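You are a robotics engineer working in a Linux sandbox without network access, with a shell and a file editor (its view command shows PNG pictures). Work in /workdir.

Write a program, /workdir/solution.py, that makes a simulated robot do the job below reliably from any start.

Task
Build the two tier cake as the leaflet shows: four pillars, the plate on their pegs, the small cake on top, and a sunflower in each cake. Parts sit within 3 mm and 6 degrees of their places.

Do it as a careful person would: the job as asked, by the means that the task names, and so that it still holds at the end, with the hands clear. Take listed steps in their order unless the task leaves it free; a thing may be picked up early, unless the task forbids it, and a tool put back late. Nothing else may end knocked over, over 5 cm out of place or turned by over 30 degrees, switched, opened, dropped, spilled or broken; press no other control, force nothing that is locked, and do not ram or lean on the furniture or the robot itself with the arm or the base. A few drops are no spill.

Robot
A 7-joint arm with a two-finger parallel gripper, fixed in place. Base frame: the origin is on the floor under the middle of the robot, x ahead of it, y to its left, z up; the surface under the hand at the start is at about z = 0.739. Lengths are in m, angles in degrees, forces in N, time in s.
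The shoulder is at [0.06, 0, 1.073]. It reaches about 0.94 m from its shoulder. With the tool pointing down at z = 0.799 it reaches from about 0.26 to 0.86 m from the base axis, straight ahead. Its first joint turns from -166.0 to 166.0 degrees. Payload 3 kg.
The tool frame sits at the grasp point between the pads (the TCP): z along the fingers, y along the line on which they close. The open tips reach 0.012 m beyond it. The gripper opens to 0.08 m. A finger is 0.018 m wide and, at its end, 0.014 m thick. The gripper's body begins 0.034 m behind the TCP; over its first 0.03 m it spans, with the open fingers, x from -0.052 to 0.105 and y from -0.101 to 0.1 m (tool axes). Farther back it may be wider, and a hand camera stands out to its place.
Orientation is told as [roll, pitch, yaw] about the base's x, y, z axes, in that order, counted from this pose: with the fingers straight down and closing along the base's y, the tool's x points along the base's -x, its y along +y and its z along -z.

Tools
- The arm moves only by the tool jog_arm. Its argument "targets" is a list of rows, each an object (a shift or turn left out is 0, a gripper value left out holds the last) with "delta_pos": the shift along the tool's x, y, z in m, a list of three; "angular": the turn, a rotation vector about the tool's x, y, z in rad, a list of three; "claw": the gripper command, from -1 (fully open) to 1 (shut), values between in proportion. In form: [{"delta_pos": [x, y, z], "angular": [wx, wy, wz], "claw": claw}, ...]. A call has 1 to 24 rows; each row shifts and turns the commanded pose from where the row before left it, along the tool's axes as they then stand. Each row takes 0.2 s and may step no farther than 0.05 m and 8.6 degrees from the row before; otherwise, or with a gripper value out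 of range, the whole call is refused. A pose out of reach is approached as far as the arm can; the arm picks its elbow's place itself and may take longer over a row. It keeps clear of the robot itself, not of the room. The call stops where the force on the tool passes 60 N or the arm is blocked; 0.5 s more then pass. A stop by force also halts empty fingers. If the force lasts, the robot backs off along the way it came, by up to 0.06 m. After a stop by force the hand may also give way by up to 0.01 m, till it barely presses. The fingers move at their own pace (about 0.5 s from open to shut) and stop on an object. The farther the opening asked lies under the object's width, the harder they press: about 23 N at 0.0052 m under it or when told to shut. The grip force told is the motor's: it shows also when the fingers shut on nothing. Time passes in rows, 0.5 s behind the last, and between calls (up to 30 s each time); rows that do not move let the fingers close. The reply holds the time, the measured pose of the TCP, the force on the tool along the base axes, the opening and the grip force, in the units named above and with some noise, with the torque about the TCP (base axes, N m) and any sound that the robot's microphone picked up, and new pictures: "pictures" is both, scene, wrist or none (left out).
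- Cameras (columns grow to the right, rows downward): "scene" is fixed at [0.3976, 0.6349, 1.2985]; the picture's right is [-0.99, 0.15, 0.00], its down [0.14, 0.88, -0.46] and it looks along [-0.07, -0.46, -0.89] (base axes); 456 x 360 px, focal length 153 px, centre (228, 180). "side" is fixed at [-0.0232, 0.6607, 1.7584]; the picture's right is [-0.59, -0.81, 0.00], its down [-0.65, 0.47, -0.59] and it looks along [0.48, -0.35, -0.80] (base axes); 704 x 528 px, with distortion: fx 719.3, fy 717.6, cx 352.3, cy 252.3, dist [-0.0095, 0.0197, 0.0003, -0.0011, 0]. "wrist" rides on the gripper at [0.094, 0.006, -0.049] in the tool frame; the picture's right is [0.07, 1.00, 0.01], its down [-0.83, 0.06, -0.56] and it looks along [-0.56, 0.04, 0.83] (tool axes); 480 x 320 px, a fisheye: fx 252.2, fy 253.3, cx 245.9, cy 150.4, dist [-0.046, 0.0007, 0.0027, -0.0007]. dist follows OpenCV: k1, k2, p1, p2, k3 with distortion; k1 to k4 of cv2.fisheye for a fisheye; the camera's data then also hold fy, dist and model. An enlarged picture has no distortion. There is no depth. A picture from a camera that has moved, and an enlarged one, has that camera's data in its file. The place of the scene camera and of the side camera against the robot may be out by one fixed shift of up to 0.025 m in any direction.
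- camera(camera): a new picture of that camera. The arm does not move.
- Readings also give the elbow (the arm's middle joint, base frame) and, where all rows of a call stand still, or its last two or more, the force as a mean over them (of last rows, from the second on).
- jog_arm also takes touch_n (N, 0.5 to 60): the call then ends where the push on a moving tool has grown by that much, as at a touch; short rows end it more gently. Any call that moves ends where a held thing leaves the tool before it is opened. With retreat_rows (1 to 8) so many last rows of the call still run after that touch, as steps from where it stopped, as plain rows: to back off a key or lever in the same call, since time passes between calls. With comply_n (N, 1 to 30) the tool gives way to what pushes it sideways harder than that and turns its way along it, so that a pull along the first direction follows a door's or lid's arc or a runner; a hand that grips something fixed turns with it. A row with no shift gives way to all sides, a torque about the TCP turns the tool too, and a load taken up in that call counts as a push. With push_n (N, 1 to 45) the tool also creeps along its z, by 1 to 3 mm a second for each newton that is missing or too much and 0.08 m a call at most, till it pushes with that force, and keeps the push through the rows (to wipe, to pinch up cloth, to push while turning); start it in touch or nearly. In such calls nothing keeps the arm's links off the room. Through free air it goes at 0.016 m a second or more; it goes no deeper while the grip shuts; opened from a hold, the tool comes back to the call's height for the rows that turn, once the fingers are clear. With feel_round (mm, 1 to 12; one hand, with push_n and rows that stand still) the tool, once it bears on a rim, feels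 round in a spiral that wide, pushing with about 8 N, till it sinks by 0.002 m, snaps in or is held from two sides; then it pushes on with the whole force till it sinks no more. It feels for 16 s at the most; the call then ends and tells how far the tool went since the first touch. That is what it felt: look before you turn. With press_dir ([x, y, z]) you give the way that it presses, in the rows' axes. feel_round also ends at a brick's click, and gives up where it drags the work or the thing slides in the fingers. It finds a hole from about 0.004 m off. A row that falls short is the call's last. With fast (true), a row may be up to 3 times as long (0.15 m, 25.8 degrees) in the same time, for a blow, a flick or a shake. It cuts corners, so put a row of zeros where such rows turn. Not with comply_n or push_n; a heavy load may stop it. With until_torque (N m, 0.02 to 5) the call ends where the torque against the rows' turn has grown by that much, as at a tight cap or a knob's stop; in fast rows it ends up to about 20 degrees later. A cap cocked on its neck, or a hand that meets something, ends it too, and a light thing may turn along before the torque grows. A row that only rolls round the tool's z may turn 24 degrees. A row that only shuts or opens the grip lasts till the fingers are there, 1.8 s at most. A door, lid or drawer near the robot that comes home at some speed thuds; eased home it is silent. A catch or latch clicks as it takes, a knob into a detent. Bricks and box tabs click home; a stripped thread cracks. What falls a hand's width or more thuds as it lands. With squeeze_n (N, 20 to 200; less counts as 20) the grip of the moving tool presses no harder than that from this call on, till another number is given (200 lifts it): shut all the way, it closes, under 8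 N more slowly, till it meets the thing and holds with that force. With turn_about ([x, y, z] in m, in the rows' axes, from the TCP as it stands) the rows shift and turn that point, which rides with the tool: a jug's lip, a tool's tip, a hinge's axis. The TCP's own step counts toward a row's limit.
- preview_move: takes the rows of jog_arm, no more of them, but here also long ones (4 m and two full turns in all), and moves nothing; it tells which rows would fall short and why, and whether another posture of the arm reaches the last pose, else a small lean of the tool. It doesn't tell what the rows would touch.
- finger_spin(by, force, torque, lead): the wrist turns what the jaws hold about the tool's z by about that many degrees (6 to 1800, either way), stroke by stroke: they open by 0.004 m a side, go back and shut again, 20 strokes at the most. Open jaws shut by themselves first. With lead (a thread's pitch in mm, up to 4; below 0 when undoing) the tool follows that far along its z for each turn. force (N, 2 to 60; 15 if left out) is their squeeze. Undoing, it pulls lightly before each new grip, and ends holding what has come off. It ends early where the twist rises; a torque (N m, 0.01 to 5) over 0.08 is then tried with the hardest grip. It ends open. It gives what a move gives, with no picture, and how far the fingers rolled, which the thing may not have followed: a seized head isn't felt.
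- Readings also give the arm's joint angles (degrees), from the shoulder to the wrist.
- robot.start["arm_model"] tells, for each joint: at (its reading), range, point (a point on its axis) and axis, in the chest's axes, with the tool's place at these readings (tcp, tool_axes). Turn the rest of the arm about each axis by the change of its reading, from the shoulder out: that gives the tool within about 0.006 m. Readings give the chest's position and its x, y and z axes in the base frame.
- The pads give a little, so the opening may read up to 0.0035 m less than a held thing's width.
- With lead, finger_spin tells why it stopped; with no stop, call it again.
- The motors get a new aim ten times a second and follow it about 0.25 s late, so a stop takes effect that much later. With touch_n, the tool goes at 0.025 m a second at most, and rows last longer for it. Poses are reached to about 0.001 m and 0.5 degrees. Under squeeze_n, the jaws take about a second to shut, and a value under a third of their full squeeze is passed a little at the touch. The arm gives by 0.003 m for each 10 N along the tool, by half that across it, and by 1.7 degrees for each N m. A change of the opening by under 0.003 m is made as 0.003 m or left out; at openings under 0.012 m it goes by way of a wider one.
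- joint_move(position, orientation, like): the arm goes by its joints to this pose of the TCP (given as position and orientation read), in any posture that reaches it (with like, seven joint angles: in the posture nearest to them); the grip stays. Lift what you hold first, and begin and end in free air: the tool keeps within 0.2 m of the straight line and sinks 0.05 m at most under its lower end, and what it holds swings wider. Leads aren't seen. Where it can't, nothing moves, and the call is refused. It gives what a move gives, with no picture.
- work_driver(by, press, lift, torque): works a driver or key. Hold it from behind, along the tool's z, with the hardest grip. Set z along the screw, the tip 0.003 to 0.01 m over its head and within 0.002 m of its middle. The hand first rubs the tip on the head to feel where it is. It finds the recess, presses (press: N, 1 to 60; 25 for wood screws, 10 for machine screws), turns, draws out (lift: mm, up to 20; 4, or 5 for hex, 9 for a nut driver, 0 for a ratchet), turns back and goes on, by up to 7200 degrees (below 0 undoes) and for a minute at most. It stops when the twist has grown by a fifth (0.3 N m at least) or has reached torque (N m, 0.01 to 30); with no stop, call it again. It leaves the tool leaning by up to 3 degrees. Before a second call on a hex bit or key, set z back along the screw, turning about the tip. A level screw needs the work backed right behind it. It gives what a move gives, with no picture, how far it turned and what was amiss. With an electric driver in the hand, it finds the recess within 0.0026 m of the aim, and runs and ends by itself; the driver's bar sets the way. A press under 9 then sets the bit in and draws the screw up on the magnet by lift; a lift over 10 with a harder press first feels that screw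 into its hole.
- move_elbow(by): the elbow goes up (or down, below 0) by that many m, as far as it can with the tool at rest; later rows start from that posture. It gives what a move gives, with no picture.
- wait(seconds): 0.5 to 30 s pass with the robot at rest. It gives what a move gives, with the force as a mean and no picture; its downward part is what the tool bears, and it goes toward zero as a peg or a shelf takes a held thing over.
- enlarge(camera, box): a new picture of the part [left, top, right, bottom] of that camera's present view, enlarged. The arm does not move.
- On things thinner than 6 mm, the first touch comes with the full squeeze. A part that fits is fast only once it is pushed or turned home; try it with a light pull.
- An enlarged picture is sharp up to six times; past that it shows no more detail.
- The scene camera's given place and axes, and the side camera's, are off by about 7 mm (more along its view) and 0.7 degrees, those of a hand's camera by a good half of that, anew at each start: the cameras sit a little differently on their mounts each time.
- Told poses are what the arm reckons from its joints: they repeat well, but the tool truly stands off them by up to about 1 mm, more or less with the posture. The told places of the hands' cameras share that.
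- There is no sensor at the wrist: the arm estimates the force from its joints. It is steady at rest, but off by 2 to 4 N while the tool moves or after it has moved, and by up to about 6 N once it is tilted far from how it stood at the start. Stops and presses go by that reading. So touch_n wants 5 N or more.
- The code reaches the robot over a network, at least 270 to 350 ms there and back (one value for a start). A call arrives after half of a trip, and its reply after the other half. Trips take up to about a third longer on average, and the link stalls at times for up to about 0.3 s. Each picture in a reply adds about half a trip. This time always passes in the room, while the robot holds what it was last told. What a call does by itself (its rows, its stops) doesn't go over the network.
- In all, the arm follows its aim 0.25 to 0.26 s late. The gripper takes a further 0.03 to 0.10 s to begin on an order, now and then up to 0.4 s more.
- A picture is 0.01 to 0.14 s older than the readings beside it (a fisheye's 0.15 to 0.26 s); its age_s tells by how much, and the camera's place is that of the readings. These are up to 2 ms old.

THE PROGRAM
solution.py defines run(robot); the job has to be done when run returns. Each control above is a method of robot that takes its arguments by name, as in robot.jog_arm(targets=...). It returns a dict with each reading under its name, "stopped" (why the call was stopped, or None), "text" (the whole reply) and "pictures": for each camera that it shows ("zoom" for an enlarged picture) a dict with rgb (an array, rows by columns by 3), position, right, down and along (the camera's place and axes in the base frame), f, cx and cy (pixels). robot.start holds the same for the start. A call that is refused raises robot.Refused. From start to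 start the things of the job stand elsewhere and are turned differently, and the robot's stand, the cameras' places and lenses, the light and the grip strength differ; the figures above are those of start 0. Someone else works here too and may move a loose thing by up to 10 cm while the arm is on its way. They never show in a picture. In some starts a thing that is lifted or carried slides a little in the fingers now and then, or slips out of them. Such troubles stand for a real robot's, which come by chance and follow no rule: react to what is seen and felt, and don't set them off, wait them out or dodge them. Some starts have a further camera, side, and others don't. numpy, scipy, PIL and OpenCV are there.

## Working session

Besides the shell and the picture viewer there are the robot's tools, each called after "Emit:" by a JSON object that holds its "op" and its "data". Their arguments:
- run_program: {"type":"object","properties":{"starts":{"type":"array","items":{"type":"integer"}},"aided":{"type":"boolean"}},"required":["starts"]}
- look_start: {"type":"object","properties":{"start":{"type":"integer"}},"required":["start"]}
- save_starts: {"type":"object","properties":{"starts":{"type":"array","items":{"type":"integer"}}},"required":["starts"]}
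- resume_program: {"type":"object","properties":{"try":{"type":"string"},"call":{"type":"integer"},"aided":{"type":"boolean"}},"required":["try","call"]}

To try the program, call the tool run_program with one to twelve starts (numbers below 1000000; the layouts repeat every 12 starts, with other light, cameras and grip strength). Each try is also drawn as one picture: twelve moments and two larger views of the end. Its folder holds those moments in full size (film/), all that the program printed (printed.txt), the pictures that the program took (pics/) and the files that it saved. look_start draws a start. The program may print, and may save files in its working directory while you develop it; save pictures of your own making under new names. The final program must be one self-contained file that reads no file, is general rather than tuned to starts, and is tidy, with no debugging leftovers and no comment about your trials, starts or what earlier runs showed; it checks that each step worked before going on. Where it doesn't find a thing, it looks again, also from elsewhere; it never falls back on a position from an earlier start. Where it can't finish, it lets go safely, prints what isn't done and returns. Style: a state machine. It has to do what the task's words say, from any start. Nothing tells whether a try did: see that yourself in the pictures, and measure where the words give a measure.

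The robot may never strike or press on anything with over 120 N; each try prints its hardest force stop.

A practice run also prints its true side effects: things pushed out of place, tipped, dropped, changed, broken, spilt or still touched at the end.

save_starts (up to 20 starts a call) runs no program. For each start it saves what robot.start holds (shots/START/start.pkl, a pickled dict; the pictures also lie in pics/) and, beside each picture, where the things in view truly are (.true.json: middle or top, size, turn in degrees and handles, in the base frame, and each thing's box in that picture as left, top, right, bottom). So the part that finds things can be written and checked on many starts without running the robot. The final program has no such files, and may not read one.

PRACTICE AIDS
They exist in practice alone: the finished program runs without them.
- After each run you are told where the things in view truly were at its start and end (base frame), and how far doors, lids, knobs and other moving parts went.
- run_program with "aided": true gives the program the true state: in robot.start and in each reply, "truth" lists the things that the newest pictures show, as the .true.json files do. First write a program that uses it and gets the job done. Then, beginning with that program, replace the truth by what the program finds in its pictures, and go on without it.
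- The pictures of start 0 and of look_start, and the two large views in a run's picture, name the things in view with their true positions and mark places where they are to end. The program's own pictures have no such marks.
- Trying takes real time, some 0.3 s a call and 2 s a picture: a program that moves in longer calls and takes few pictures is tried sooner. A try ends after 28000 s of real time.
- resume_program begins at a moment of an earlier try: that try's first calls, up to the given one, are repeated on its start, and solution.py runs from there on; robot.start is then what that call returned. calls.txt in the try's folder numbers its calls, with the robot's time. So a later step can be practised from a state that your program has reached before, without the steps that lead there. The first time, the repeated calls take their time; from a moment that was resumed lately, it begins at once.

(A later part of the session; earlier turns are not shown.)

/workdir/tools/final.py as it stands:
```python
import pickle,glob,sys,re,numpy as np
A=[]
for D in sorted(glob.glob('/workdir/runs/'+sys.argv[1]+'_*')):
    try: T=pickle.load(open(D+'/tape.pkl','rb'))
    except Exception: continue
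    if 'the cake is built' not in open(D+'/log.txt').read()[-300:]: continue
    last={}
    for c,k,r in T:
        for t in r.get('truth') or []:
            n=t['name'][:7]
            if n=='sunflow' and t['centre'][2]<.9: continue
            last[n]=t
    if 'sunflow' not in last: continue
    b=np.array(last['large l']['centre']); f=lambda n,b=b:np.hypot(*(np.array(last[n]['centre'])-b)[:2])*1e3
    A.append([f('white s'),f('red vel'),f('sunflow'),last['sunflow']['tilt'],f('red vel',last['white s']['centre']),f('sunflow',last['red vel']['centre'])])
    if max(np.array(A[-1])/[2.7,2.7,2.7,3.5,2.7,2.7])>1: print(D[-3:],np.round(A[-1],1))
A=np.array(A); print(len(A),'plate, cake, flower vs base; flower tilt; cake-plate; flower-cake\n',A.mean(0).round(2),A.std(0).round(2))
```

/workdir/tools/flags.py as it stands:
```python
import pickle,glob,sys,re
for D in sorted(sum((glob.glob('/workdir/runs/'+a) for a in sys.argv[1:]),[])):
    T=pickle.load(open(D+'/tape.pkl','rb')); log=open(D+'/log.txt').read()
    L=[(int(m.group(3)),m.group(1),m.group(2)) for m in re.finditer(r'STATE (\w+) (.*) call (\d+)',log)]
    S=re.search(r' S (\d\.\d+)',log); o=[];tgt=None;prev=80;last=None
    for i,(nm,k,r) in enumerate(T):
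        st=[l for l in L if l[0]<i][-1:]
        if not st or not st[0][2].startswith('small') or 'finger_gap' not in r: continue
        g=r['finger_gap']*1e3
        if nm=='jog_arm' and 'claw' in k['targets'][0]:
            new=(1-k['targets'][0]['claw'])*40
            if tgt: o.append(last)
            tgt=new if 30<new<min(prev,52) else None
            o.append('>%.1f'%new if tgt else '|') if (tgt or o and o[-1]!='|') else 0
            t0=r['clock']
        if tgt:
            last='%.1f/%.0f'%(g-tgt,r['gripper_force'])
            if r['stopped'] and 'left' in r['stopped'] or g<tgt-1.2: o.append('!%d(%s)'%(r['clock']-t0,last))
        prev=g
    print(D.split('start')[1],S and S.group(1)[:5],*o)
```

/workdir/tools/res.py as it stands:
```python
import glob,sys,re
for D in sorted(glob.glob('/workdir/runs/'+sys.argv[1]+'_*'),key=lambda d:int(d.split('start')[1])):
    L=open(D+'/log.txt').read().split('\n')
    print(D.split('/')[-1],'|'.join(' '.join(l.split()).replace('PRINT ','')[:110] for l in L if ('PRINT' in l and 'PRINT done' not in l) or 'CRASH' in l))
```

Emit:
{"op": "run_program", "data": {"starts": [136,137,138,139,140,141,142,143,144,145,146,147], "aided": true}}

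```text
start 136: the program ran to its end; ended at 782 s after 453 calls; force stops 0; side effects: none; picture: runs/066_start136/film.png
truly, at the start (base frame, m): large lemon ring cake middle [0.343, 0.462, 0.779], turned -9.0 degrees; white cake pillar middle [0.063, 0.554, 0.786], turned -100.0 degrees; white cake pillar middle [0.102, 0.587, 0.786], turned -93.0 degrees; white cake pillar middle [0.142, 0.62, 0.786], turned -42.0 degrees; white cake pillar middle [0.181, 0.653, 0.786], turned 56.0 degrees; sunflower pick middle [-0.078, 0.668, 0.757], turned 119.0 degrees; white separator plate middle [0.629, 0.292, 0.75], turned -54.0 degrees; red velvet top tier middle [0.505, 0.143, 0.788], turned -24.0 degrees; sunflower pick middle [0.096, 0.822, 0.757], turned 95.0 degrees; pillar block middle [0.122, 0.603, 0.751], turned -50.0 degrees
truly, at the end (base frame, m): large lemon ring cake middle [0.343, 0.462, 0.779], turned -9.0 degrees; white cake pillar middle [0.393, 0.498, 0.842], turned -144.0 degrees; white cake pillar middle [0.306, 0.512, 0.842], turned -127.0 degrees; white cake pillar middle [0.378, 0.412, 0.842], turned -84.0 degrees; white cake pillar middle [0.292, 0.426, 0.842], turned 34.0 degrees; sunflower pick middle [0.342, 0.461, 0.818], turned 89.0 degrees; white separator plate middle [0.343, 0.463, 0.901], turned -10.0 degrees; red velvet top tier middle [0.344, 0.461, 0.917], turned 21.0 degrees; sunflower pick middle [0.343, 0.462, 0.937], turned -79.0 degrees

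start 137: the program ran to its end; ended at 756 s after 454 calls; force stops 0; side effects: none; picture: runs/066_start137/film.png
truly, at the start (base frame, m): large lemon ring cake middle [0.56, 0.161, 0.785], turned -82.0 degrees; white cake pillar middle [0.422, 0.411, 0.792], turned -175.0 degrees; white cake pillar middle [0.47, 0.39, 0.792], turned 141.0 degrees; white cake pillar middle [0.518, 0.369, 0.792], turned -17.0 degrees; white cake pillar middle [0.566, 0.349, 0.792], turned 94.0 degrees; sunflower pick middle [0.484, 0.63, 0.763], turned -163.0 degrees; white separator plate middle [0.608, -0.203, 0.756], turned 174.0 degrees; red velvet top tier middle [0.374, -0.219, 0.795], turned -65.0 degrees; sunflower pick middle [0.686, 0.495, 0.763], turned 14.0 degrees; pillar block middle [0.494, 0.38, 0.757], turned -114.0 degrees; flower block middle [0.524, 0.537, 0.757], turned -71.0 degrees
truly, at the end (base frame, m): large lemon ring cake middle [0.56, 0.161, 0.785], turned -82.0 degrees; white cake pillar middle [0.598, 0.212, 0.849], turned 161.0 degrees; white cake pillar middle [0.51, 0.199, 0.849], turned 119.0 degrees; white cake pillar middle [0.61, 0.124, 0.849], turned -55.0 degrees; white cake pillar middle [0.523, 0.111, 0.849], turned -47.0 degrees; sunflower pick middle [0.56, 0.162, 0.825], turned 160.0 degrees; white separator plate middle [0.56, 0.161, 0.91], turned -171.0 degrees; red velvet top tier middle [0.56, 0.16, 0.926], turned -14.0 degrees; sunflower pick middle [0.56, 0.161, 0.947], turned -51.0 degrees

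start 138: the program ran to its end; ended at 785 s after 452 calls; force stops 0; side effects: none; picture: runs/066_start138/film.png
truly, at the start (base frame, m): large lemon ring cake middle [0.436, 0.236, 0.782], turned -172.0 degrees; white cake pillar middle [0.415, 0.485, 0.789], turned -175.0 degrees; white cake pillar middle [0.467, 0.491, 0.789], turned 3.0 degrees; white cake pillar middle [0.519, 0.497, 0.789], turned 46.0 degrees; white cake pillar middle [0.571, 0.502, 0.789], turned 15.0 degrees; sunflower pick middle [0.4, 0.672, 0.76], turned 160.0 degrees; white separator plate middle [0.549, -0.029, 0.753], turned 33.0 degrees; red velvet top tier middle [0.396, -0.114, 0.792], turned 161.0 degrees; sunflower pick middle [0.596, 0.668, 0.754], turned -124.0 degrees; pillar block middle [0.493, 0.494, 0.753], turned -84.0 degrees; flower block middle [0.539, 0.687, 0.753], turned -45.0 degrees
truly, at the end (base frame, m): large lemon ring cake middle [0.436, 0.236, 0.782], turned -172.0 degrees; white cake pillar middle [0.474, 0.286, 0.846], turned 164.0 degrees; white cake pillar middle [0.386, 0.274, 0.846], turned -6.0 degrees; white cake pillar middle [0.486, 0.199, 0.846], turned 31.0 degrees; white cake pillar middle [0.398, 0.186, 0.846], turned -7.0 degrees; sunflower pick middle [0.436, 0.236, 0.822], turned 140.0 degrees; white separator plate middle [0.436, 0.237, 0.907], turned 98.0 degrees; red velvet top tier middle [0.437, 0.236, 0.924], turned -148.0 degrees; sunflower pick middle [0.436, 0.237, 0.944], turned 87.0 degrees

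start 139: the program ran to its end; ended at 748 s after 437 calls; force stops 0; side effects: none; picture: runs/066_start139/film.png
truly, at the start (base frame, m): large lemon ring cake middle [0.566, -0.349, 0.788], turned -128.0 degrees; white cake pillar middle [0.647, -0.092, 0.795], turned -64.0 degrees; white cake pillar middle [0.686, -0.131, 0.795], turned 144.0 degrees; white cake pillar middle [0.725, -0.169, 0.795], turned 120.0 degrees; white cake pillar middle [0.764, -0.208, 0.795], turned 52.0 degrees; sunflower pick middle [0.812, 0.024, 0.765], turned 153.0 degrees; white separator plate middle [0.37, -0.57, 0.758], turned -139.0 degrees; red velvet top tier middle [0.23, -0.453, 0.796], turned -80.0 degrees; sunflower pick middle [0.942, -0.121, 0.765], turned 17.0 degrees; pillar block middle [0.705, -0.15, 0.758], turned -135.0 degrees
truly, at the end (base frame, m): large lemon ring cake middle [0.566, -0.349, 0.788], turned -128.0 degrees; white cake pillar middle [0.632, -0.342, 0.855], turned -87.0 degrees; white cake pillar middle [0.558, -0.284, 0.855], turned 136.0 degrees; white cake pillar middle [0.574, -0.415, 0.855], turned 97.0 degrees; white cake pillar middle [0.501, -0.358, 0.855], turned 29.0 degrees; sunflower pick middle [0.567, -0.349, 0.83], turned 107.0 degrees; white separator plate middle [0.566, -0.35, 0.919], turned -128.0 degrees; red velvet top tier middle [0.567, -0.349, 0.936], turned -41.0 degrees; sunflower pick middle [0.566, -0.349, 0.958], turned -158.0 degrees

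start 140: the program ran to its end; ended at 1147 s after 677 calls; force stops 0; side effects: none; picture: runs/066_start140/film.png
truly, at the start (base frame, m): large lemon ring cake middle [0.514, 0.272, 0.792], turned -135.0 degrees; white cake pillar middle [0.294, 0.403, 0.799], turned -131.0 degrees; white cake pillar middle [0.333, 0.436, 0.799], turned 141.0 degrees; white cake pillar middle [0.373, 0.469, 0.799], turned 125.0 degrees; white cake pillar middle [0.412, 0.502, 0.799], turned 166.0 degrees; sunflower pick middle [0.171, 0.545, 0.775], turned 42.0 degrees; white separator plate middle [0.792, 0.125, 0.764], turned -57.0 degrees; red velvet top tier middle [0.598, 0.046, 0.802], turned 180.0 degrees; sunflower pick middle [0.494, 0.665, 0.771], turned -103.0 degrees
truly, at the end (base frame, m): large lemon ring cake middle [0.514, 0.272, 0.792], turned -135.0 degrees; white cake pillar middle [0.576, 0.272, 0.855], turned -162.0 degrees; white cake pillar middle [0.515, 0.334, 0.855], turned 110.0 degrees; white cake pillar middle [0.514, 0.21, 0.855], turned 125.0 degrees; white cake pillar middle [0.452, 0.272, 0.855], turned 151.0 degrees; sunflower pick middle [0.515, 0.273, 0.832], turned -103.0 degrees; white separator plate middle [0.515, 0.271, 0.916], turned -45.0 degrees; red velvet top tier middle [0.515, 0.272, 0.931], turned -174.0 degrees; sunflower pick middle [0.515, 0.271, 0.952], turned -171.0 degrees

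start 141: the program ran to its end; ended at 817 s after 470 calls; force stops 0; side effects: none; picture: runs/066_start141/film.png
truly, at the start (base frame, m): large lemon ring cake middle [0.595, 0.141, 0.784], turned -98.0 degrees; white cake pillar middle [0.393, 0.366, 0.79], turned -67.0 degrees; white cake pillar middle [0.443, 0.359, 0.79], turned -132.0 degrees; white cake pillar middle [0.494, 0.352, 0.79], turned 30.0 degrees; white cake pillar middle [0.544, 0.344, 0.79], turned -17.0 degrees; sunflower pick middle [0.376, 0.478, 0.762], turned -104.0 degrees; white separator plate middle [0.636, -0.137, 0.755], turned -81.0 degrees; red velvet top tier middle [0.447, -0.283, 0.794], turned -56.0 degrees; sunflower pick middle [0.695, 0.581, 0.762], turned -8.0 degrees; pillar block middle [0.468, 0.355, 0.756], turned -98.0 degrees
truly, at the end (base frame, m): large lemon ring cake middle [0.595, 0.141, 0.784], turned -98.0 degrees; white cake pillar middle [0.643, 0.178, 0.846], turned -90.0 degrees; white cake pillar middle [0.557, 0.19, 0.846], turned -155.0 degrees; white cake pillar middle [0.632, 0.092, 0.846], turned -7.0 degrees; white cake pillar middle [0.546, 0.104, 0.846], turned -38.0 degrees; sunflower pick middle [0.595, 0.14, 0.823], turned -153.0 degrees; white separator plate middle [0.594, 0.141, 0.905], turned -7.0 degrees; red velvet top tier middle [0.594, 0.141, 0.921], turned 0.0 degrees; sunflower pick middle [0.594, 0.141, 0.941], turned 140.0 degrees

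start 142: the program ran to its end; ended at 1631 s after 967 calls; force stops 0; side effects: none; picture: runs/066_start142/film.png
truly, at the start (base frame, m): large lemon ring cake middle [0.577, 0.217, 0.786], turned -110.0 degrees; white cake pillar middle [0.467, 0.437, 0.793], turned 42.0 degrees; white cake pillar middle [0.52, 0.439, 0.793], turned 103.0 degrees; white cake pillar middle [0.573, 0.441, 0.793], turned 85.0 degrees; white cake pillar middle [0.627, 0.443, 0.793], turned -151.0 degrees; sunflower pick middle [0.481, 0.674, 0.764], turned 177.0 degrees; white separator plate middle [0.608, -0.085, 0.757], turned 100.0 degrees; red velvet top tier middle [0.42, -0.134, 0.794], turned 103.0 degrees; sunflower pick middle [0.692, 0.633, 0.764], turned 162.0 degrees; pillar block middle [0.547, 0.44, 0.757], turned -88.0 degrees; flower block middle [0.519, 0.571, 0.757], turned -59.0 degrees
truly, at the end (base frame, m): large lemon ring cake middle [0.577, 0.217, 0.786], turned -110.0 degrees; white cake pillar middle [0.635, 0.245, 0.851], turned 22.0 degrees; white cake pillar middle [0.55, 0.275, 0.851], turned 97.0 degrees; white cake pillar middle [0.604, 0.16, 0.851], turned 48.0 degrees; white cake pillar middle [0.519, 0.191, 0.851], turned -170.0 degrees; sunflower pick middle [0.578, 0.218, 0.827], turned 174.0 degrees; white separator plate middle [0.577, 0.217, 0.914], turned 160.0 degrees; red velvet top tier middle [0.576, 0.218, 0.93], turned 153.0 degrees; sunflower pick middle [0.684, 0.643, 0.758], turned 177.0 degrees

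start 143: the program ran to its end; ended at 752 s after 457 calls; force stops 0; side effects: none; picture: runs/066_start143/film.png
truly, at the start (base frame, m): large lemon ring cake middle [0.525, 0.382, 0.791], turned 50.0 degrees; white cake pillar middle [0.334, 0.538, 0.798], turned -14.0 degrees; white cake pillar middle [0.372, 0.577, 0.798], turned 149.0 degrees; white cake pillar middle [0.41, 0.616, 0.798], turned 171.0 degrees; white cake pillar middle [0.448, 0.655, 0.798], turned -81.0 degrees; sunflower pick middle [0.19, 0.596, 0.773], turned 93.0 degrees; white separator plate middle [0.808, 0.196, 0.761], turned -56.0 degrees; red velvet top tier middle [0.682, 0.059, 0.799], turned -51.0 degrees; sunflower pick middle [0.363, 0.776, 0.768], turned 156.0 degrees; pillar block middle [0.391, 0.597, 0.761], turned -44.0 degrees; flower block middle [0.226, 0.589, 0.761], turned -30.0 degrees
truly, at the end (base frame, m): large lemon ring cake middle [0.525, 0.382, 0.791], turned 50.0 degrees; white cake pillar middle [0.591, 0.388, 0.858], turned -40.0 degrees; white cake pillar middle [0.519, 0.447, 0.858], turned 137.0 degrees; white cake pillar middle [0.531, 0.317, 0.858], turned 144.0 degrees; white cake pillar middle [0.46, 0.377, 0.858], turned -92.0 degrees; sunflower pick middle [0.526, 0.382, 0.833], turned 55.0 degrees; white separator plate middle [0.526, 0.382, 0.921], turned -40.0 degrees; red velvet top tier middle [0.525, 0.383, 0.938], turned -3.0 degrees; sunflower pick middle [0.526, 0.381, 0.959], turned -29.0 degrees

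start 144: the program ran to its end; ended at 927 s after 520 calls; force stops 0; side effects: none; picture: runs/066_start144/film.png
truly, at the start (base frame, m): large lemon ring cake middle [0.454, 0.202, 0.789], turned -96.0 degrees; white cake pillar middle [0.306, 0.417, 0.796], turned 109.0 degrees; white cake pillar middle [0.358, 0.433, 0.796], turned -37.0 degrees; white cake pillar middle [0.41, 0.448, 0.796], turned -4.0 degrees; white cake pillar middle [0.462, 0.464, 0.796], turned 155.0 degrees; sunflower pick middle [0.585, 0.542, 0.766], turned 171.0 degrees; white separator plate middle [0.575, -0.087, 0.759], turned -82.0 degrees; red velvet top tier middle [0.386, -0.138, 0.797], turned 104.0 degrees; sunflower pick middle [0.571, 0.72, 0.766], turned -130.0 degrees; pillar block middle [0.384, 0.441, 0.759], turned -73.0 degrees; flower block middle [0.447, 0.612, 0.759], turned -89.0 degrees
truly, at the end (base frame, m): large lemon ring cake middle [0.454, 0.202, 0.789], turned -96.0 degrees; white cake pillar middle [0.505, 0.243, 0.855], turned 72.0 degrees; white cake pillar middle [0.412, 0.253, 0.855], turned -58.0 degrees; white cake pillar middle [0.495, 0.151, 0.855], turned -25.0 degrees; white cake pillar middle [0.403, 0.161, 0.855], turned 133.0 degrees; sunflower pick middle [0.454, 0.202, 0.83], turned 128.0 degrees; white separator plate middle [0.453, 0.202, 0.919], turned -96.0 degrees; red velvet top tier middle [0.454, 0.201, 0.935], turned 137.0 degrees; sunflower pick middle [0.454, 0.202, 0.957], turned 28.0 degrees

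start 145: the program ran to its end; ended at 939 s after 559 calls; force stops 0; side effects: none; picture: runs/066_start145/film.png
truly, at the start (base frame, m): large lemon ring cake middle [0.258, 0.486, 0.792], turned -120.0 degrees; white cake pillar middle [0.016, 0.559, 0.799], turned 161.0 degrees; white cake pillar middle [0.043, 0.603, 0.799], turned -120.0 degrees; white cake pillar middle [0.07, 0.647, 0.799], turned 130.0 degrees; white cake pillar middle [0.097, 0.691, 0.799], turned 61.0 degrees; sunflower pick middle [-0.081, 0.785, 0.771], turned 35.0 degrees; white separator plate middle [0.593, 0.378, 0.764], turned -36.0 degrees; red velvet top tier middle [0.416, 0.163, 0.801], turned 147.0 degrees; sunflower pick middle [0.217, 0.854, 0.771], turned 47.0 degrees; pillar block middle [0.057, 0.625, 0.764], turned -32.0 degrees
truly, at the end (base frame, m): large lemon ring cake middle [0.258, 0.487, 0.792], turned -120.0 degrees; white cake pillar middle [0.241, 0.546, 0.855], turned 146.0 degrees; white cake pillar middle [0.198, 0.471, 0.855], turned -134.0 degrees; white cake pillar middle [0.317, 0.503, 0.855], turned 100.0 degrees; white cake pillar middle [0.273, 0.427, 0.855], turned 31.0 degrees; sunflower pick middle [0.258, 0.487, 0.832], turned 32.0 degrees; white separator plate middle [0.256, 0.486, 0.915], turned -30.0 degrees; red velvet top tier middle [0.258, 0.487, 0.931], turned -172.0 degrees; sunflower pick middle [0.256, 0.486, 0.951], turned 23.0 degrees

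start 146: the program ran to its end; ended at 792 s after 450 calls; force stops 0; side effects: none; picture: runs/066_start146/film.png
truly, at the start (base frame, m): large lemon ring cake middle [0.326, 0.396, 0.785], turned -67.0 degrees; white cake pillar middle [0.163, 0.547, 0.792], turned 34.0 degrees; white cake pillar middle [0.21, 0.573, 0.792], turned -147.0 degrees; white cake pillar middle [0.256, 0.6, 0.792], turned -168.0 degrees; white cake pillar middle [0.303, 0.626, 0.792], turned 162.0 degrees; sunflower pick middle [-0.034, 0.696, 0.762], turned 100.0 degrees; white separator plate middle [0.664, 0.132, 0.755], turned -113.0 degrees; red velvet top tier middle [0.47, 0.007, 0.793], turned -146.0 degrees; sunflower pick middle [0.07, 0.779, 0.762], turned 13.0 degrees; round riser middle [0.475, -0.015, 0.75], turned -50.0 degrees
truly, at the end (base frame, m): large lemon ring cake middle [0.326, 0.396, 0.785], turned -67.0 degrees; white cake pillar middle [0.35, 0.456, 0.85], turned 10.0 degrees; white cake pillar middle [0.266, 0.42, 0.85], turned -172.0 degrees; white cake pillar middle [0.386, 0.372, 0.85], turned 169.0 degrees; white cake pillar middle [0.302, 0.337, 0.85], turned 139.0 degrees; sunflower pick middle [0.327, 0.397, 0.825], turned 61.0 degrees; white separator plate middle [0.326, 0.397, 0.913], turned -67.0 degrees; red velvet top tier middle [0.327, 0.396, 0.929], turned -103.0 degrees; sunflower pick middle [0.326, 0.397, 0.95], turned -24.0 degrees

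start 147: the program ran to its end; ended at 788 s after 442 calls; force stops 0; side effects: none; picture: runs/066_start147/film.png
truly, at the start (base frame, m): large lemon ring cake middle [0.509, 0.147, 0.794], turned -76.0 degrees; white cake pillar middle [0.459, 0.395, 0.801], turned 86.0 degrees; white cake pillar middle [0.512, 0.399, 0.801], turned 40.0 degrees; white cake pillar middle [0.564, 0.404, 0.801], turned -35.0 degrees; white cake pillar middle [0.617, 0.408, 0.801], turned -79.0 degrees; sunflower pick middle [0.422, 0.501, 0.772], turned 175.0 degrees; white separator plate middle [0.621, -0.211, 0.765], turned 88.0 degrees; red velvet top tier middle [0.422, -0.186, 0.804], turned 169.0 degrees; sunflower pick middle [0.691, 0.61, 0.772], turned -104.0 degrees
truly, at the end (base frame, m): large lemon ring cake middle [0.509, 0.147, 0.794], turned -76.0 degrees; white cake pillar middle [0.542, 0.202, 0.859], turned 71.0 degrees; white cake pillar middle [0.455, 0.179, 0.859], turned 23.0 degrees; white cake pillar middle [0.565, 0.114, 0.859], turned -61.0 degrees; white cake pillar middle [0.477, 0.092, 0.859], turned -95.0 degrees; sunflower pick middle [0.51, 0.148, 0.835], turned -122.0 degrees; white separator plate middle [0.51, 0.148, 0.921], turned 104.0 degrees; red velvet top tier middle [0.511, 0.146, 0.938], turned -138.0 degrees; sunflower pick middle [0.51, 0.147, 0.958], turned 48.0 degrees
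```

```bash
cd /workdir && python tools/res.py 066; python tools/flags.py '066_*'; python tools/final.py 066 | cut -c1-200
```

```text
066_start136 781.7 the cake is built
066_start137 756.0 the cake is built
066_start138 784.9 the cake is built
066_start139 747.4 the cake is built
066_start140 173.5 pick: the arm was stopped: stopped in row 8: the held thing left the tool; the commanded pose is now the|679.4 pick: the plate is no longer where it was|958.0 carry: the arm was stopped: stopped in row 9: the held thing left the tool; the commanded pose is now th|1146.9 the cake is built
066_start141 816.9 the cake is built
066_start142 713.1 carry: the arm was stopped: stopped in row 16: the held thing left the tool; the commanded pose is now t|825.4 pick: the arm does not reach far enough for the sunflower|945.6 pick: the arm does not reach far enough for the sunflower|1051.0 pick: the arm does not reach far enough for the sunflower|1163.3 pick: the arm does not reach far enough for the sunflower|1283.3 pick: the arm does not reach far enough for the sunflower|1388.4 pick: the arm does not reach far enough for the sunflower|1502.8 pick: the arm does not reach far enough for the sunflower|1622.3 pick: the arm does not reach far enough for the sunflower|1631.0 not done: sunflower in the small cake
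066_start143 752.2 the cake is built
066_start144 573.6 pick: the plate is no longer where it was|926.6 the cake is built
066_start145 782.0 verify: the sunflower does not sit in its place|938.9 the cake is built
066_start146 792.0 the cake is built
066_start147 787.5 the cake is built
136 0.977 >40.2 1.6/12 |
137 0.995 >41.1 1.2/13 |
138 0.998 >41.2 0.2/10 |
139 1.044 >43.5 0.9/7 |
140 0.980 >40.3 2.5/17 |
141 0.972 >39.9 1.7/8 |
142 1.015 >42.1 1.6/12 |
143 1.038 >43.2 2.4/14 |
144 1.033 >43.0 2.5/14 |
145 0.981 >40.4 1.6/10 |
146 1.021 >42.4 2.1/13 |
147 1.011 >41.9 1.1/8 |
11 plate, cake, flower vs base; flower tilt; cake-plate; flower-cake
 [1.1  1.06 0.82 0.   1.43 1.28] [0.5  0.49 0.71 0.   0.63 0.59]
```

```bash
cd /workdir && tools/lg 066_start142 'STATE pick sunflower in the small' 'STATE sweep' | cut -c1-170 | head -24; grep -A14 'STATE find sunflower in the small' runs/066_start142/log.txt | grep -E 'fit|true' | tail -3 | cut -c1-200; echo; tools/lg 066_start145 'STATE insert sunflower in the small' 'STATE sweep' | cut -c1-190 | head -30; grep STATE runs/066_start145/log.txt | tail -8
```

```text
 675.1 STATE pick sunflower in the small cake call 401
 678.2 #403 3 {'squeeze_n': 20} [0.4637 0.5723 1.048] [0.1 0.0 54.6] F [-0.5 -1.7 -0.3] gap 0.0467 0.1 |0.0467 0.1
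 685.3 #405 24 [0.6443 0.6154 0.8828] [-14.6 36.2 -170.9] F [-2.6 -2.0 -1.4] gap 0.0467 0.1
 687.1 #406 5 [0.6695 0.6188 0.8619] [0.0 43.9 -148.3] F [-2.2 -1.7 -1.6] gap 0.0467 0.1 |0.0467 0.0
 688.5 fit110 pick q 0.99 p [693.65 632.86 738.68] tilt [0.08 0.05] hd 31.5 17.1:0.93/66 40.25:0.96/131 38.85:0.96/132 moved [ 0.38 -0.49 -0. ]
 694.6 #409 24 t9 [0.6908 0.6317 0.7967] [0.0 43.9 -148.3] F [-1.5 -2.3 -1.1] gap 0.0467 0.1
 696.2 #410 4 [0.6925 0.6323 0.7975] [-0.1 43.9 -148.3] F [-1.9 -2.2 -0.8] gap 0.0467 0.0
 698.6 #411 3 {'squeeze_n': 20} [0.6925 0.6323 0.7975] [0.0 43.9 -148.3] F [-2.0 -2.2 -0.8] gap 0.0255 21.4 LEFT r3
 700.0 #412 3 {'squeeze_n': 20} [0.6925 0.6323 0.7975] [0.0 43.9 -148.3] F [-1.9 -2.1 -0.8] gap 0.03 3.6 |0.03 3.9
 704.0 #414 9 [0.6927 0.6323 0.848] [0.0 43.9 -148.4] F [-1.3 -1.7 -3.3] gap 0.03 4.1
 704.0 true sunflower pick [0.693 0.633 0.814] yaw 161.0 tilt 0 [0.788 0.841]
 704.0 STATE carry sunflower in the small cake call 414 |0.03 3.9
 705.3 held [-40.4 0.29 42.54] axis [40.06 -0.83] tcp in part [-0.84 -0.58 57.77] err 0.18 fit111 sq 0.107 q 0.96 0/2
 710.4 #418 24 [0.6913 0.6062 1.0583] [-7.5 37.8 -162.5] F [-1.6 -0.7 -2.3] gap 0.029 0.0 LEFT r16
 710.4 true sunflower pick [0.685 0.642 0.758] yaw 177.0 tilt 46 [0.707 0.809] |0.029 0.1 |0.029 0.0
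 713.1 PRINT carry: the arm was stopped: LEFT r16
 713.1 STATE recover sunflower in the small cake call 420 |0.029 0.0 |0.029 0.0
 717.3 #423 3 {'squeeze_n': 20} [0.6912 0.6063 1.0583] [-7.5 37.8 -162.4] F [-1.6 -0.7 -2.1] gap 0.047 0.1 |0.047 0.0
 718.7 STATE sweep sunflower in the small cake call 424
1611.3   fit331 inspect q 0.06 p [ 658.57  589.05 1030.86] tilt [3.94 8.24] hd 33.1 27.2:0.06/184 40.25:0.05/264 38.85:0.07/264 moved [-2.75 -0.39  2.34]
1611.3   fit332 inspect q 0.14 p [ 655.7   578.55 1038.72] tilt [ 3.24 16.49] hd 0.0 27.2:0.06/184 40.7:0.20/250 moved [-34.01 -33.21   5.66]
1611.3   fit333 inspect q 0.07 p [ 655.25  578.53 1038.64] tilt [ 2.07 15.78] hd 5.0 27.2:0.06/184 40.25:0.03/264 38.85:0.11/264 moved [-0.45 -0.02 -0.08]


 728.1 STATE insert sunflower in the small cake call 429
 731.4 #430 7 [0.2565 0.4836 1.0034] [-2.1 -42.8 62.7] F [1.4 2.0 -0.2] gap 0.0288 4.6
 731.4 true sunflower pick [0.26 0.488 0.972] yaw 19.0 tilt 13 [0.935 1.01] |0.0288 4.7
 732.7 held [37.67 0.89 43.72] axis [-38.33 -1.75] tcp in part [-1.2 -1.02 58.8 ] err 0.28 fit134 sq 0.096 q 0.79 3/4
 735.9 #433 6 t9 [0.2562 0.4847 0.993] [-2.0 -42.3 62.6] F [1.7 1.5 0.9] gap 0.0288 4.8
 735.9 true sunflower pick [0.259 0.489 0.962] yaw 19.0 tilt 13 [0.925 0.999]
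 737.5 #434 4 [0.2554 0.485 0.9941] [-1.9 -42.3 62.5] F [2.8 1.6 0.4] gap 0.0288 5.0
 739.1 #435 4 [0.2564 0.4843 0.9929] [-1.9 -42.3 62.5] F [2.5 1.3 0.8] gap 0.0288 5.3
 740.8 #436 4 [0.2559 0.4855 0.9947] [-1.9 -42.3 62.5] F [1.9 1.5 1.0] gap 0.0288 4.9
 740.8 true sunflower pick [0.259 0.49 0.964] yaw 19.0 tilt 13 [0.926 1.001]
 742.4 #437 4 [0.2563 0.4851 0.9932] [-1.9 -42.3 62.5] F [2.7 1.7 0.9] gap 0.0288 5.5
 744.8 #438 9 t7 [0.2559 0.4844 0.989] [-2.3 -41.9 62.8] F [2.3 2.2 1.6] gap 0.029 6.1 TOUCH r8
 744.8 true sunflower pick [0.259 0.488 0.958] yaw 19.0 tilt 12 [0.922 0.995] |0.029 5.3
 746.1 held [36.43 1.33 43.77] axis [-36.92 -1.14] tcp in part [ 0.1 -0.4 58.06] err 0.27 fit137 sq 0.095 q 0.71 2/4
 748.5 #441 3 t9 [0.2595 0.4862 0.9922] [-1.9 -39.8 63.0] F [1.6 1.8 0.2] gap 0.029 5.0
 748.5 true sunflower pick [0.261 0.489 0.962] yaw 19.0 tilt 10 [0.927 0.996]
 750.1 #442 4 [0.2587 0.4854 0.9932] [-1.9 -39.8 63.0] F [1.8 2.0 1.0] gap 0.029 5.2
 751.8 #443 4 [0.259 0.4861 0.9932] [-1.9 -39.8 63.0] F [1.1 2.0 1.2] gap 0.029 5.4
 753.9 #444 10 t7 [0.2593 0.4855 0.989] [-1.9 -40.1 62.7] F [2.8 1.3 2.8] gap 0.029 6.1 TOUCH r7
 753.9 true sunflower pick [0.261 0.489 0.959] yaw 19.0 tilt 11 [0.923 0.995] |0.0288 5.6
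 755.3 held [37.49 3.19 42.89] axis [-37.59 -4.49] tcp in part [-1.26 0.34 58.13] err 0.29 fit142 sq 0.107 q 0.66 3/4
 757.7 #447 3 t9 [0.2564 0.4888 0.993] [-6.0 -41.1 65.4] F [0.7 2.4 -1.3] gap 0.0288 5.4
 757.7 true sunflower pick [0.26 0.492 0.963] yaw 19.0 tilt 12 [0.926 0.999]
 759.4 #448 4 [0.2573 0.487 0.9932] [-6.0 -41.1 65.3] F [1.1 1.7 0.0] gap 0.0288 5.1
 761.0 #449 4 [0.2565 0.4882 0.9928] [-6.0 -41.1 65.3] F [0.2 1.7 -0.7] gap 0.0288 4.8
 762.7 #450 4 [0.2572 0.4879 0.9936] [-6.0 -41.1 65.3] F [1.9 2.1 -0.1] gap 0.0288 5.1
 765.5 #451 10 t7 [0.258 0.4885 0.9851] [-6.2 -41.2 65.4] F [1.7 3.0 4.4] gap 0.029 6.3
 765.5 true sunflower pick [0.262 0.492 0.955] yaw 19.0 tilt 13 [0.918 0.992] |0.0293 7.8
 766.8 held [32.46 1.82 45.22] axis [-32.53 -4.35] tcp in part [-2.12 1.58 56.7 ] err 0.27 fit146 sq 0.093 q 0.71 3/4
 785.3 STATE sweep sunflower in the small cake call 464
 859.2 STATE find sunflower in the small cake call 514
 879.4 STATE pick sunflower in the small cake call 521
 899.6 STATE carry sunflower in the small cake call 531
 907.2 STATE insert sunflower in the small cake call 539
 921.2 STATE release sunflower in the small cake call 548
 927.4 STATE verify sunflower in the small cake call 551
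 936.0 STATE finish None call 558
```

View /workdir/runs/066_start142/film.png

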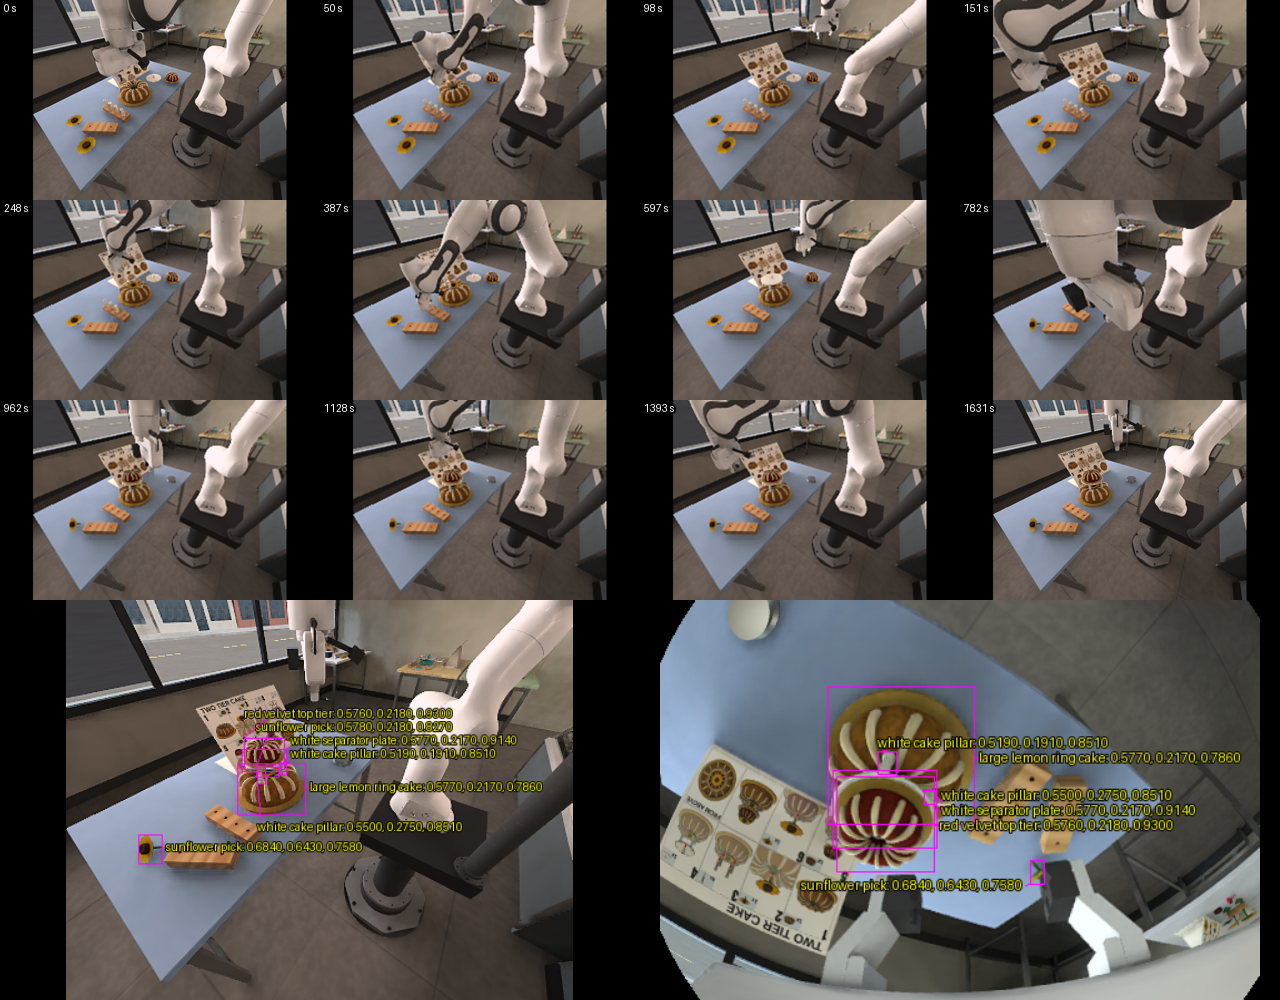

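```bash
cd /workdir && tools/lg 066_start145 'STATE pick sunflower in the small' 'STATE insert' | cut -c1-170 | head -24; grep -E 'fit(12[5-9]|13[0-5]) ' runs/066_start145/log.txt | cut -c1-190; ls tools dev | tr '\n' ' '; cat dev/smoke.py
```

```text
 691.4 STATE pick sunflower in the small cake call 409
 694.5 #411 3 {'squeeze_n': 20} [0.0674 0.7001 1.0548] [-0.3 0.0 89.3] F [0.4 0.1 -0.3] gap 0.0452 0.1 |0.0452 0.0
 698.7 #413 10 [0.217 0.8361 0.8681] [0.1 -29.6 89.0] F [2.0 1.3 -0.2] gap 0.0452 0.1 |0.0452 0.0
 700.0 fit121 pick q 0.99 p [218.28 854.73 744.35] tilt [-0.3 0.09] hd 13.9 17.1:0.94/84 40.25:0.96/132 38.85:0.96/132 moved [0. 1.07 0.01]
 706.2 #416 24 t9 [0.2171 0.8549 0.8019] [0.1 -29.6 89.1] F [1.3 1.2 1.7] gap 0.0452 0.1
 707.8 #417 4 [0.219 0.8551 0.8019] [0.1 -29.6 89.1] F [1.0 1.3 0.7] gap 0.0452 0.0
 710.3 #418 3 {'squeeze_n': 20} [0.2187 0.8551 0.8018] [0.2 -29.6 88.6] F [0.9 0.6 0.2] gap 0.029 5.8 |0.0288 5.1
 714.2 #420 9 [0.2188 0.8544 0.851] [0.2 -29.6 88.6] F [0.9 2.0 1.3] gap 0.0288 4.9
 714.2 true sunflower pick [0.218 0.853 0.82] yaw 47.0 tilt 0 [0.794 0.846]
 714.2 STATE carry sunflower in the small cake call 420 |0.0288 5.7
 715.6 held [29.93 0.72 48.14] axis [-30.36 -0.83] tcp in part [-0.14 -0.1 57.77] err 0.35 fit122 sq 0.101 q 0.72 0/4
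 722.6 #424 24 [0.2611 0.5848 1.0569] [-0.6 -31.6 69.1] F [2.3 2.5 0.1] gap 0.0288 4.7
 722.6 true sunflower pick [0.261 0.584 1.026] yaw 27.0 tilt 2 [0.999 1.053]
 724.9 #425 7 [0.2579 0.4851 1.057] [-0.7 -32.2 61.8] F [1.5 0.8 0.3] gap 0.0288 5.2
 724.9 true sunflower pick [0.258 0.485 1.026] yaw 19.0 tilt 3 [0.998 1.053] |0.0288 4.9
 726.3 fit126 locate_cake q 0.91 p [257.28 486.49 838.8 ] tilt [-0. 0.] hd 106.5 78.4:0.91/59 moved [0.03 0.57 0. ] |0.0288 5.3
 728.1 held [37.38 1.76 43.87] axis [-38.81 -1.41] tcp in part [-0.26 -2.28 58.72] err 0.32 fit129 sq 0.127 q 0.75 2/4
 728.1 STATE insert sunflower in the small cake call 429
 726.3   fit126 locate_cake q 0.91 p [257.28 486.49 838.8 ] tilt [-0.  0.] hd 106.5 78.4:0.91/59 moved [0.03 0.57 0.  ]
 728.1   held [37.38  1.76 43.87] axis [-38.81  -1.41] tcp in part [-0.26 -2.28 58.72] err 0.32 fit129 sq 0.127 q 0.75 2/4
 732.7   held [37.67  0.89 43.72] axis [-38.33  -1.75] tcp in part [-1.2  -1.02 58.8 ] err 0.28 fit134 sq 0.096 q 0.79 3/4
dev: base.py cache.py cakeset.pkl cakeset.py col.py d1.py d10.py d11.py d12.py d13.py d14.py d15.py d16.py d17.py d18.py d19.py d2.py d20.py d21.py d22.py d23.py d24.py d3.py d4.py d5.py d6.py d7.py d8.py d9.py e1.py e10.py e11.py e12.py e13.py e14.py e15.py e16.py e17.py e18.py e19.py e2.py e20.py e21.py e22.py e23.py e24.py e25.py e26.py e27.py e28.py e29.py e3.py e30.py e31.py e32.py e33.py e34.py e35.py e36.py e37.py e38.py e39.py e4.py e40.py e41.py e5.py e6.py e7.py e8.py e9.py fc.py fit0.py flowerset.pkl hooks.py insp.py lib.py prof.py prof2.py replay.py smoke.py stop.py sw.py sweeps.pkl t1.py t2.py t3.py t4.py t5.py  tools: boost.py chart.py closes.py creep.py drops.py ed.py endoff.py final.py flags.py haz.py heldtrue.py lg losses.py mont.py res.py show.py slides.py summ.py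 tp.py import sys; sys.path.insert(0,'/workdir/dev')
from replay import *
for D in sys.argv[1:]:
    m=replay('/workdir/runs/'+D,code=current())
    print(D,'\n'.join(l[:900] for l in m._LOG if 'PRINT' in l or 'CRASH' in l))
```

```bash
cd /workdir && cat tools/show.py; cat dev/replay.py; cat tools/heldtrue.py | head -30
```

```text
# show.py run:fit,fit,... run:fit ...  -> /tmp/a.png
import sys; sys.path.insert(0,'/workdir/dev'); exec(open('/workdir/dev/lib.py').read())
from replay import *
ims=[]
for a in sys.argv[1:]:
    D,ns=a.split(':'); ns=[int(n) for n in ns.split(',')]
    def on(n,who,F,args,k):
        if n in ns:
            for v in args[3]: im=draw(v,F.traces); cv2.putText(im,f'{D} {n} {who} {F.quality:.2f}',(5,20),0,.6,(0,255,0),2); ims.append(im)
        if n>=max(ns): raise StopIteration
    replay('/workdir/runs/'+D,on)
n=min(4,len(ims)) if len(ims)!=6 else 3; sheet(ims,n,min(720,1520//n))
"""replay(folder, onfit, code=None): runs a try's program again on its recorded replies"""
import pickle, glob, cv2, sys, types, numpy as np
class Tape:
    offline_tape=True
    class Refused(Exception): pass
    def __init__(s,D):
        s.t=pickle.load(open(D+'/tape.pkl','rb')); s.i=0; s.start=s.t[0][2]
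        s.files=[f for f in sorted(glob.glob(D+'/pics/*.png'),key=lambda f:int(f.split('/')[-1].split('_')[0])) if '/000_' not in f]; s.k=0; s.last=s.start
    def __getattr__(s,n):
        def call(**k):
            pic=n in('camera','enlarge')
            if s.i+1>=len(s.t): raise StopIteration
            while n=='wait' and s.i+2<len(s.t) and s.t[s.i+1][0] in('jog_arm','preview_move','joint_move'): s.i+=1
            if not pic and s.t[s.i+1][0]!=n: return s.last if n!='preview_move' else {'text':''}
            s.i+=1
            while pic and s.t[s.i][0] not in('camera','enlarge'):
                s.i+=1
                if s.i>=len(s.t): raise StopIteration
            r=s.t[s.i][2]
            if 'position' in r: s.last=r
            r=dict(r,pictures={a:dict(p) for a,p in r['pictures'].items()})
            for p in r['pictures'].values(): p['rgb']=cv2.imread(s.files[s.k])[...,::-1]; s.k+=1
            return r
        return call
def current(): return ''.join(open(f).read() for f in sorted(glob.glob('/workdir/src/*.py')))+open('/workdir/dev/hooks.py').read()
def module(code):
    m=types.ModuleType('sol'); sys.modules['sol']=m; exec(compile(code,'sol','exec'),m.__dict__); return m
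def replay(D,onfit=None,code=None,prep=None):
    m=module(code or open(D+'/solution.py').read())
    if onfit: m._ONFIT.append(onfit)
    if prep: prep(m)
    m.run(Tape(D)); return m
import glob,sys,re,pickle,numpy as np
from scipy.spatial.transform import Rotation as Ro
FD=np.diag([-1.,1,-1])
for D in sorted(glob.glob('/workdir/runs/'+sys.argv[1]+'_*')):
    try: T=pickle.load(open(D+'/tape.pkl','rb'))
    except Exception: continue
    o='';st='';call=0
    for l in open(D+'/log.txt'):
        if 'STATE' in l:
            st=' '.join(l.split()[3:-2])
            if 'STATE pick' in l and st.startswith('small'): o+=' |'
        m=re.search(r' #(\d+) ',l)
        if m: call=int(m.group(1))
        m=re.search(r'held \[(.*?)\] axis \[(.*?)\].* q (\S+) (\d+)/',l)
        if m and st.startswith('small'):
            p=np.array(m.group(1).split(),float)/1e3; a=np.radians(np.array(m.group(2).split(),float)); a=np.r_[a,-np.sqrt(1-a@a)]
            r=T[call][2]; R=Ro.from_euler('xyz',r['orientation'],degrees=True).as_matrix()@FD
            t=[t for t in T[call+1][2].get('truth') or [] if t['name'].startswith('red')]
            if not t: o+=' ?'; continue
            t=t[0]; mid=R@(p+a*.028)+r['position']; e=(mid-t['centre'])*1e3
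            o+='  %2.0f/%-2d(%+.0f %+.0f %+.0f)q%s%s'%(np.degrees(np.arccos((R@a)[2])),t['tilt'],*(e@R),m.group(3)[2:],'*' if int(m.group(4))>5 else ' ')
    if o: print(D[-3:],o[:200])
```

```bash
cd /workdir && python tools/show.py 066_start145:122,129,134
```

```text
(no output)
```

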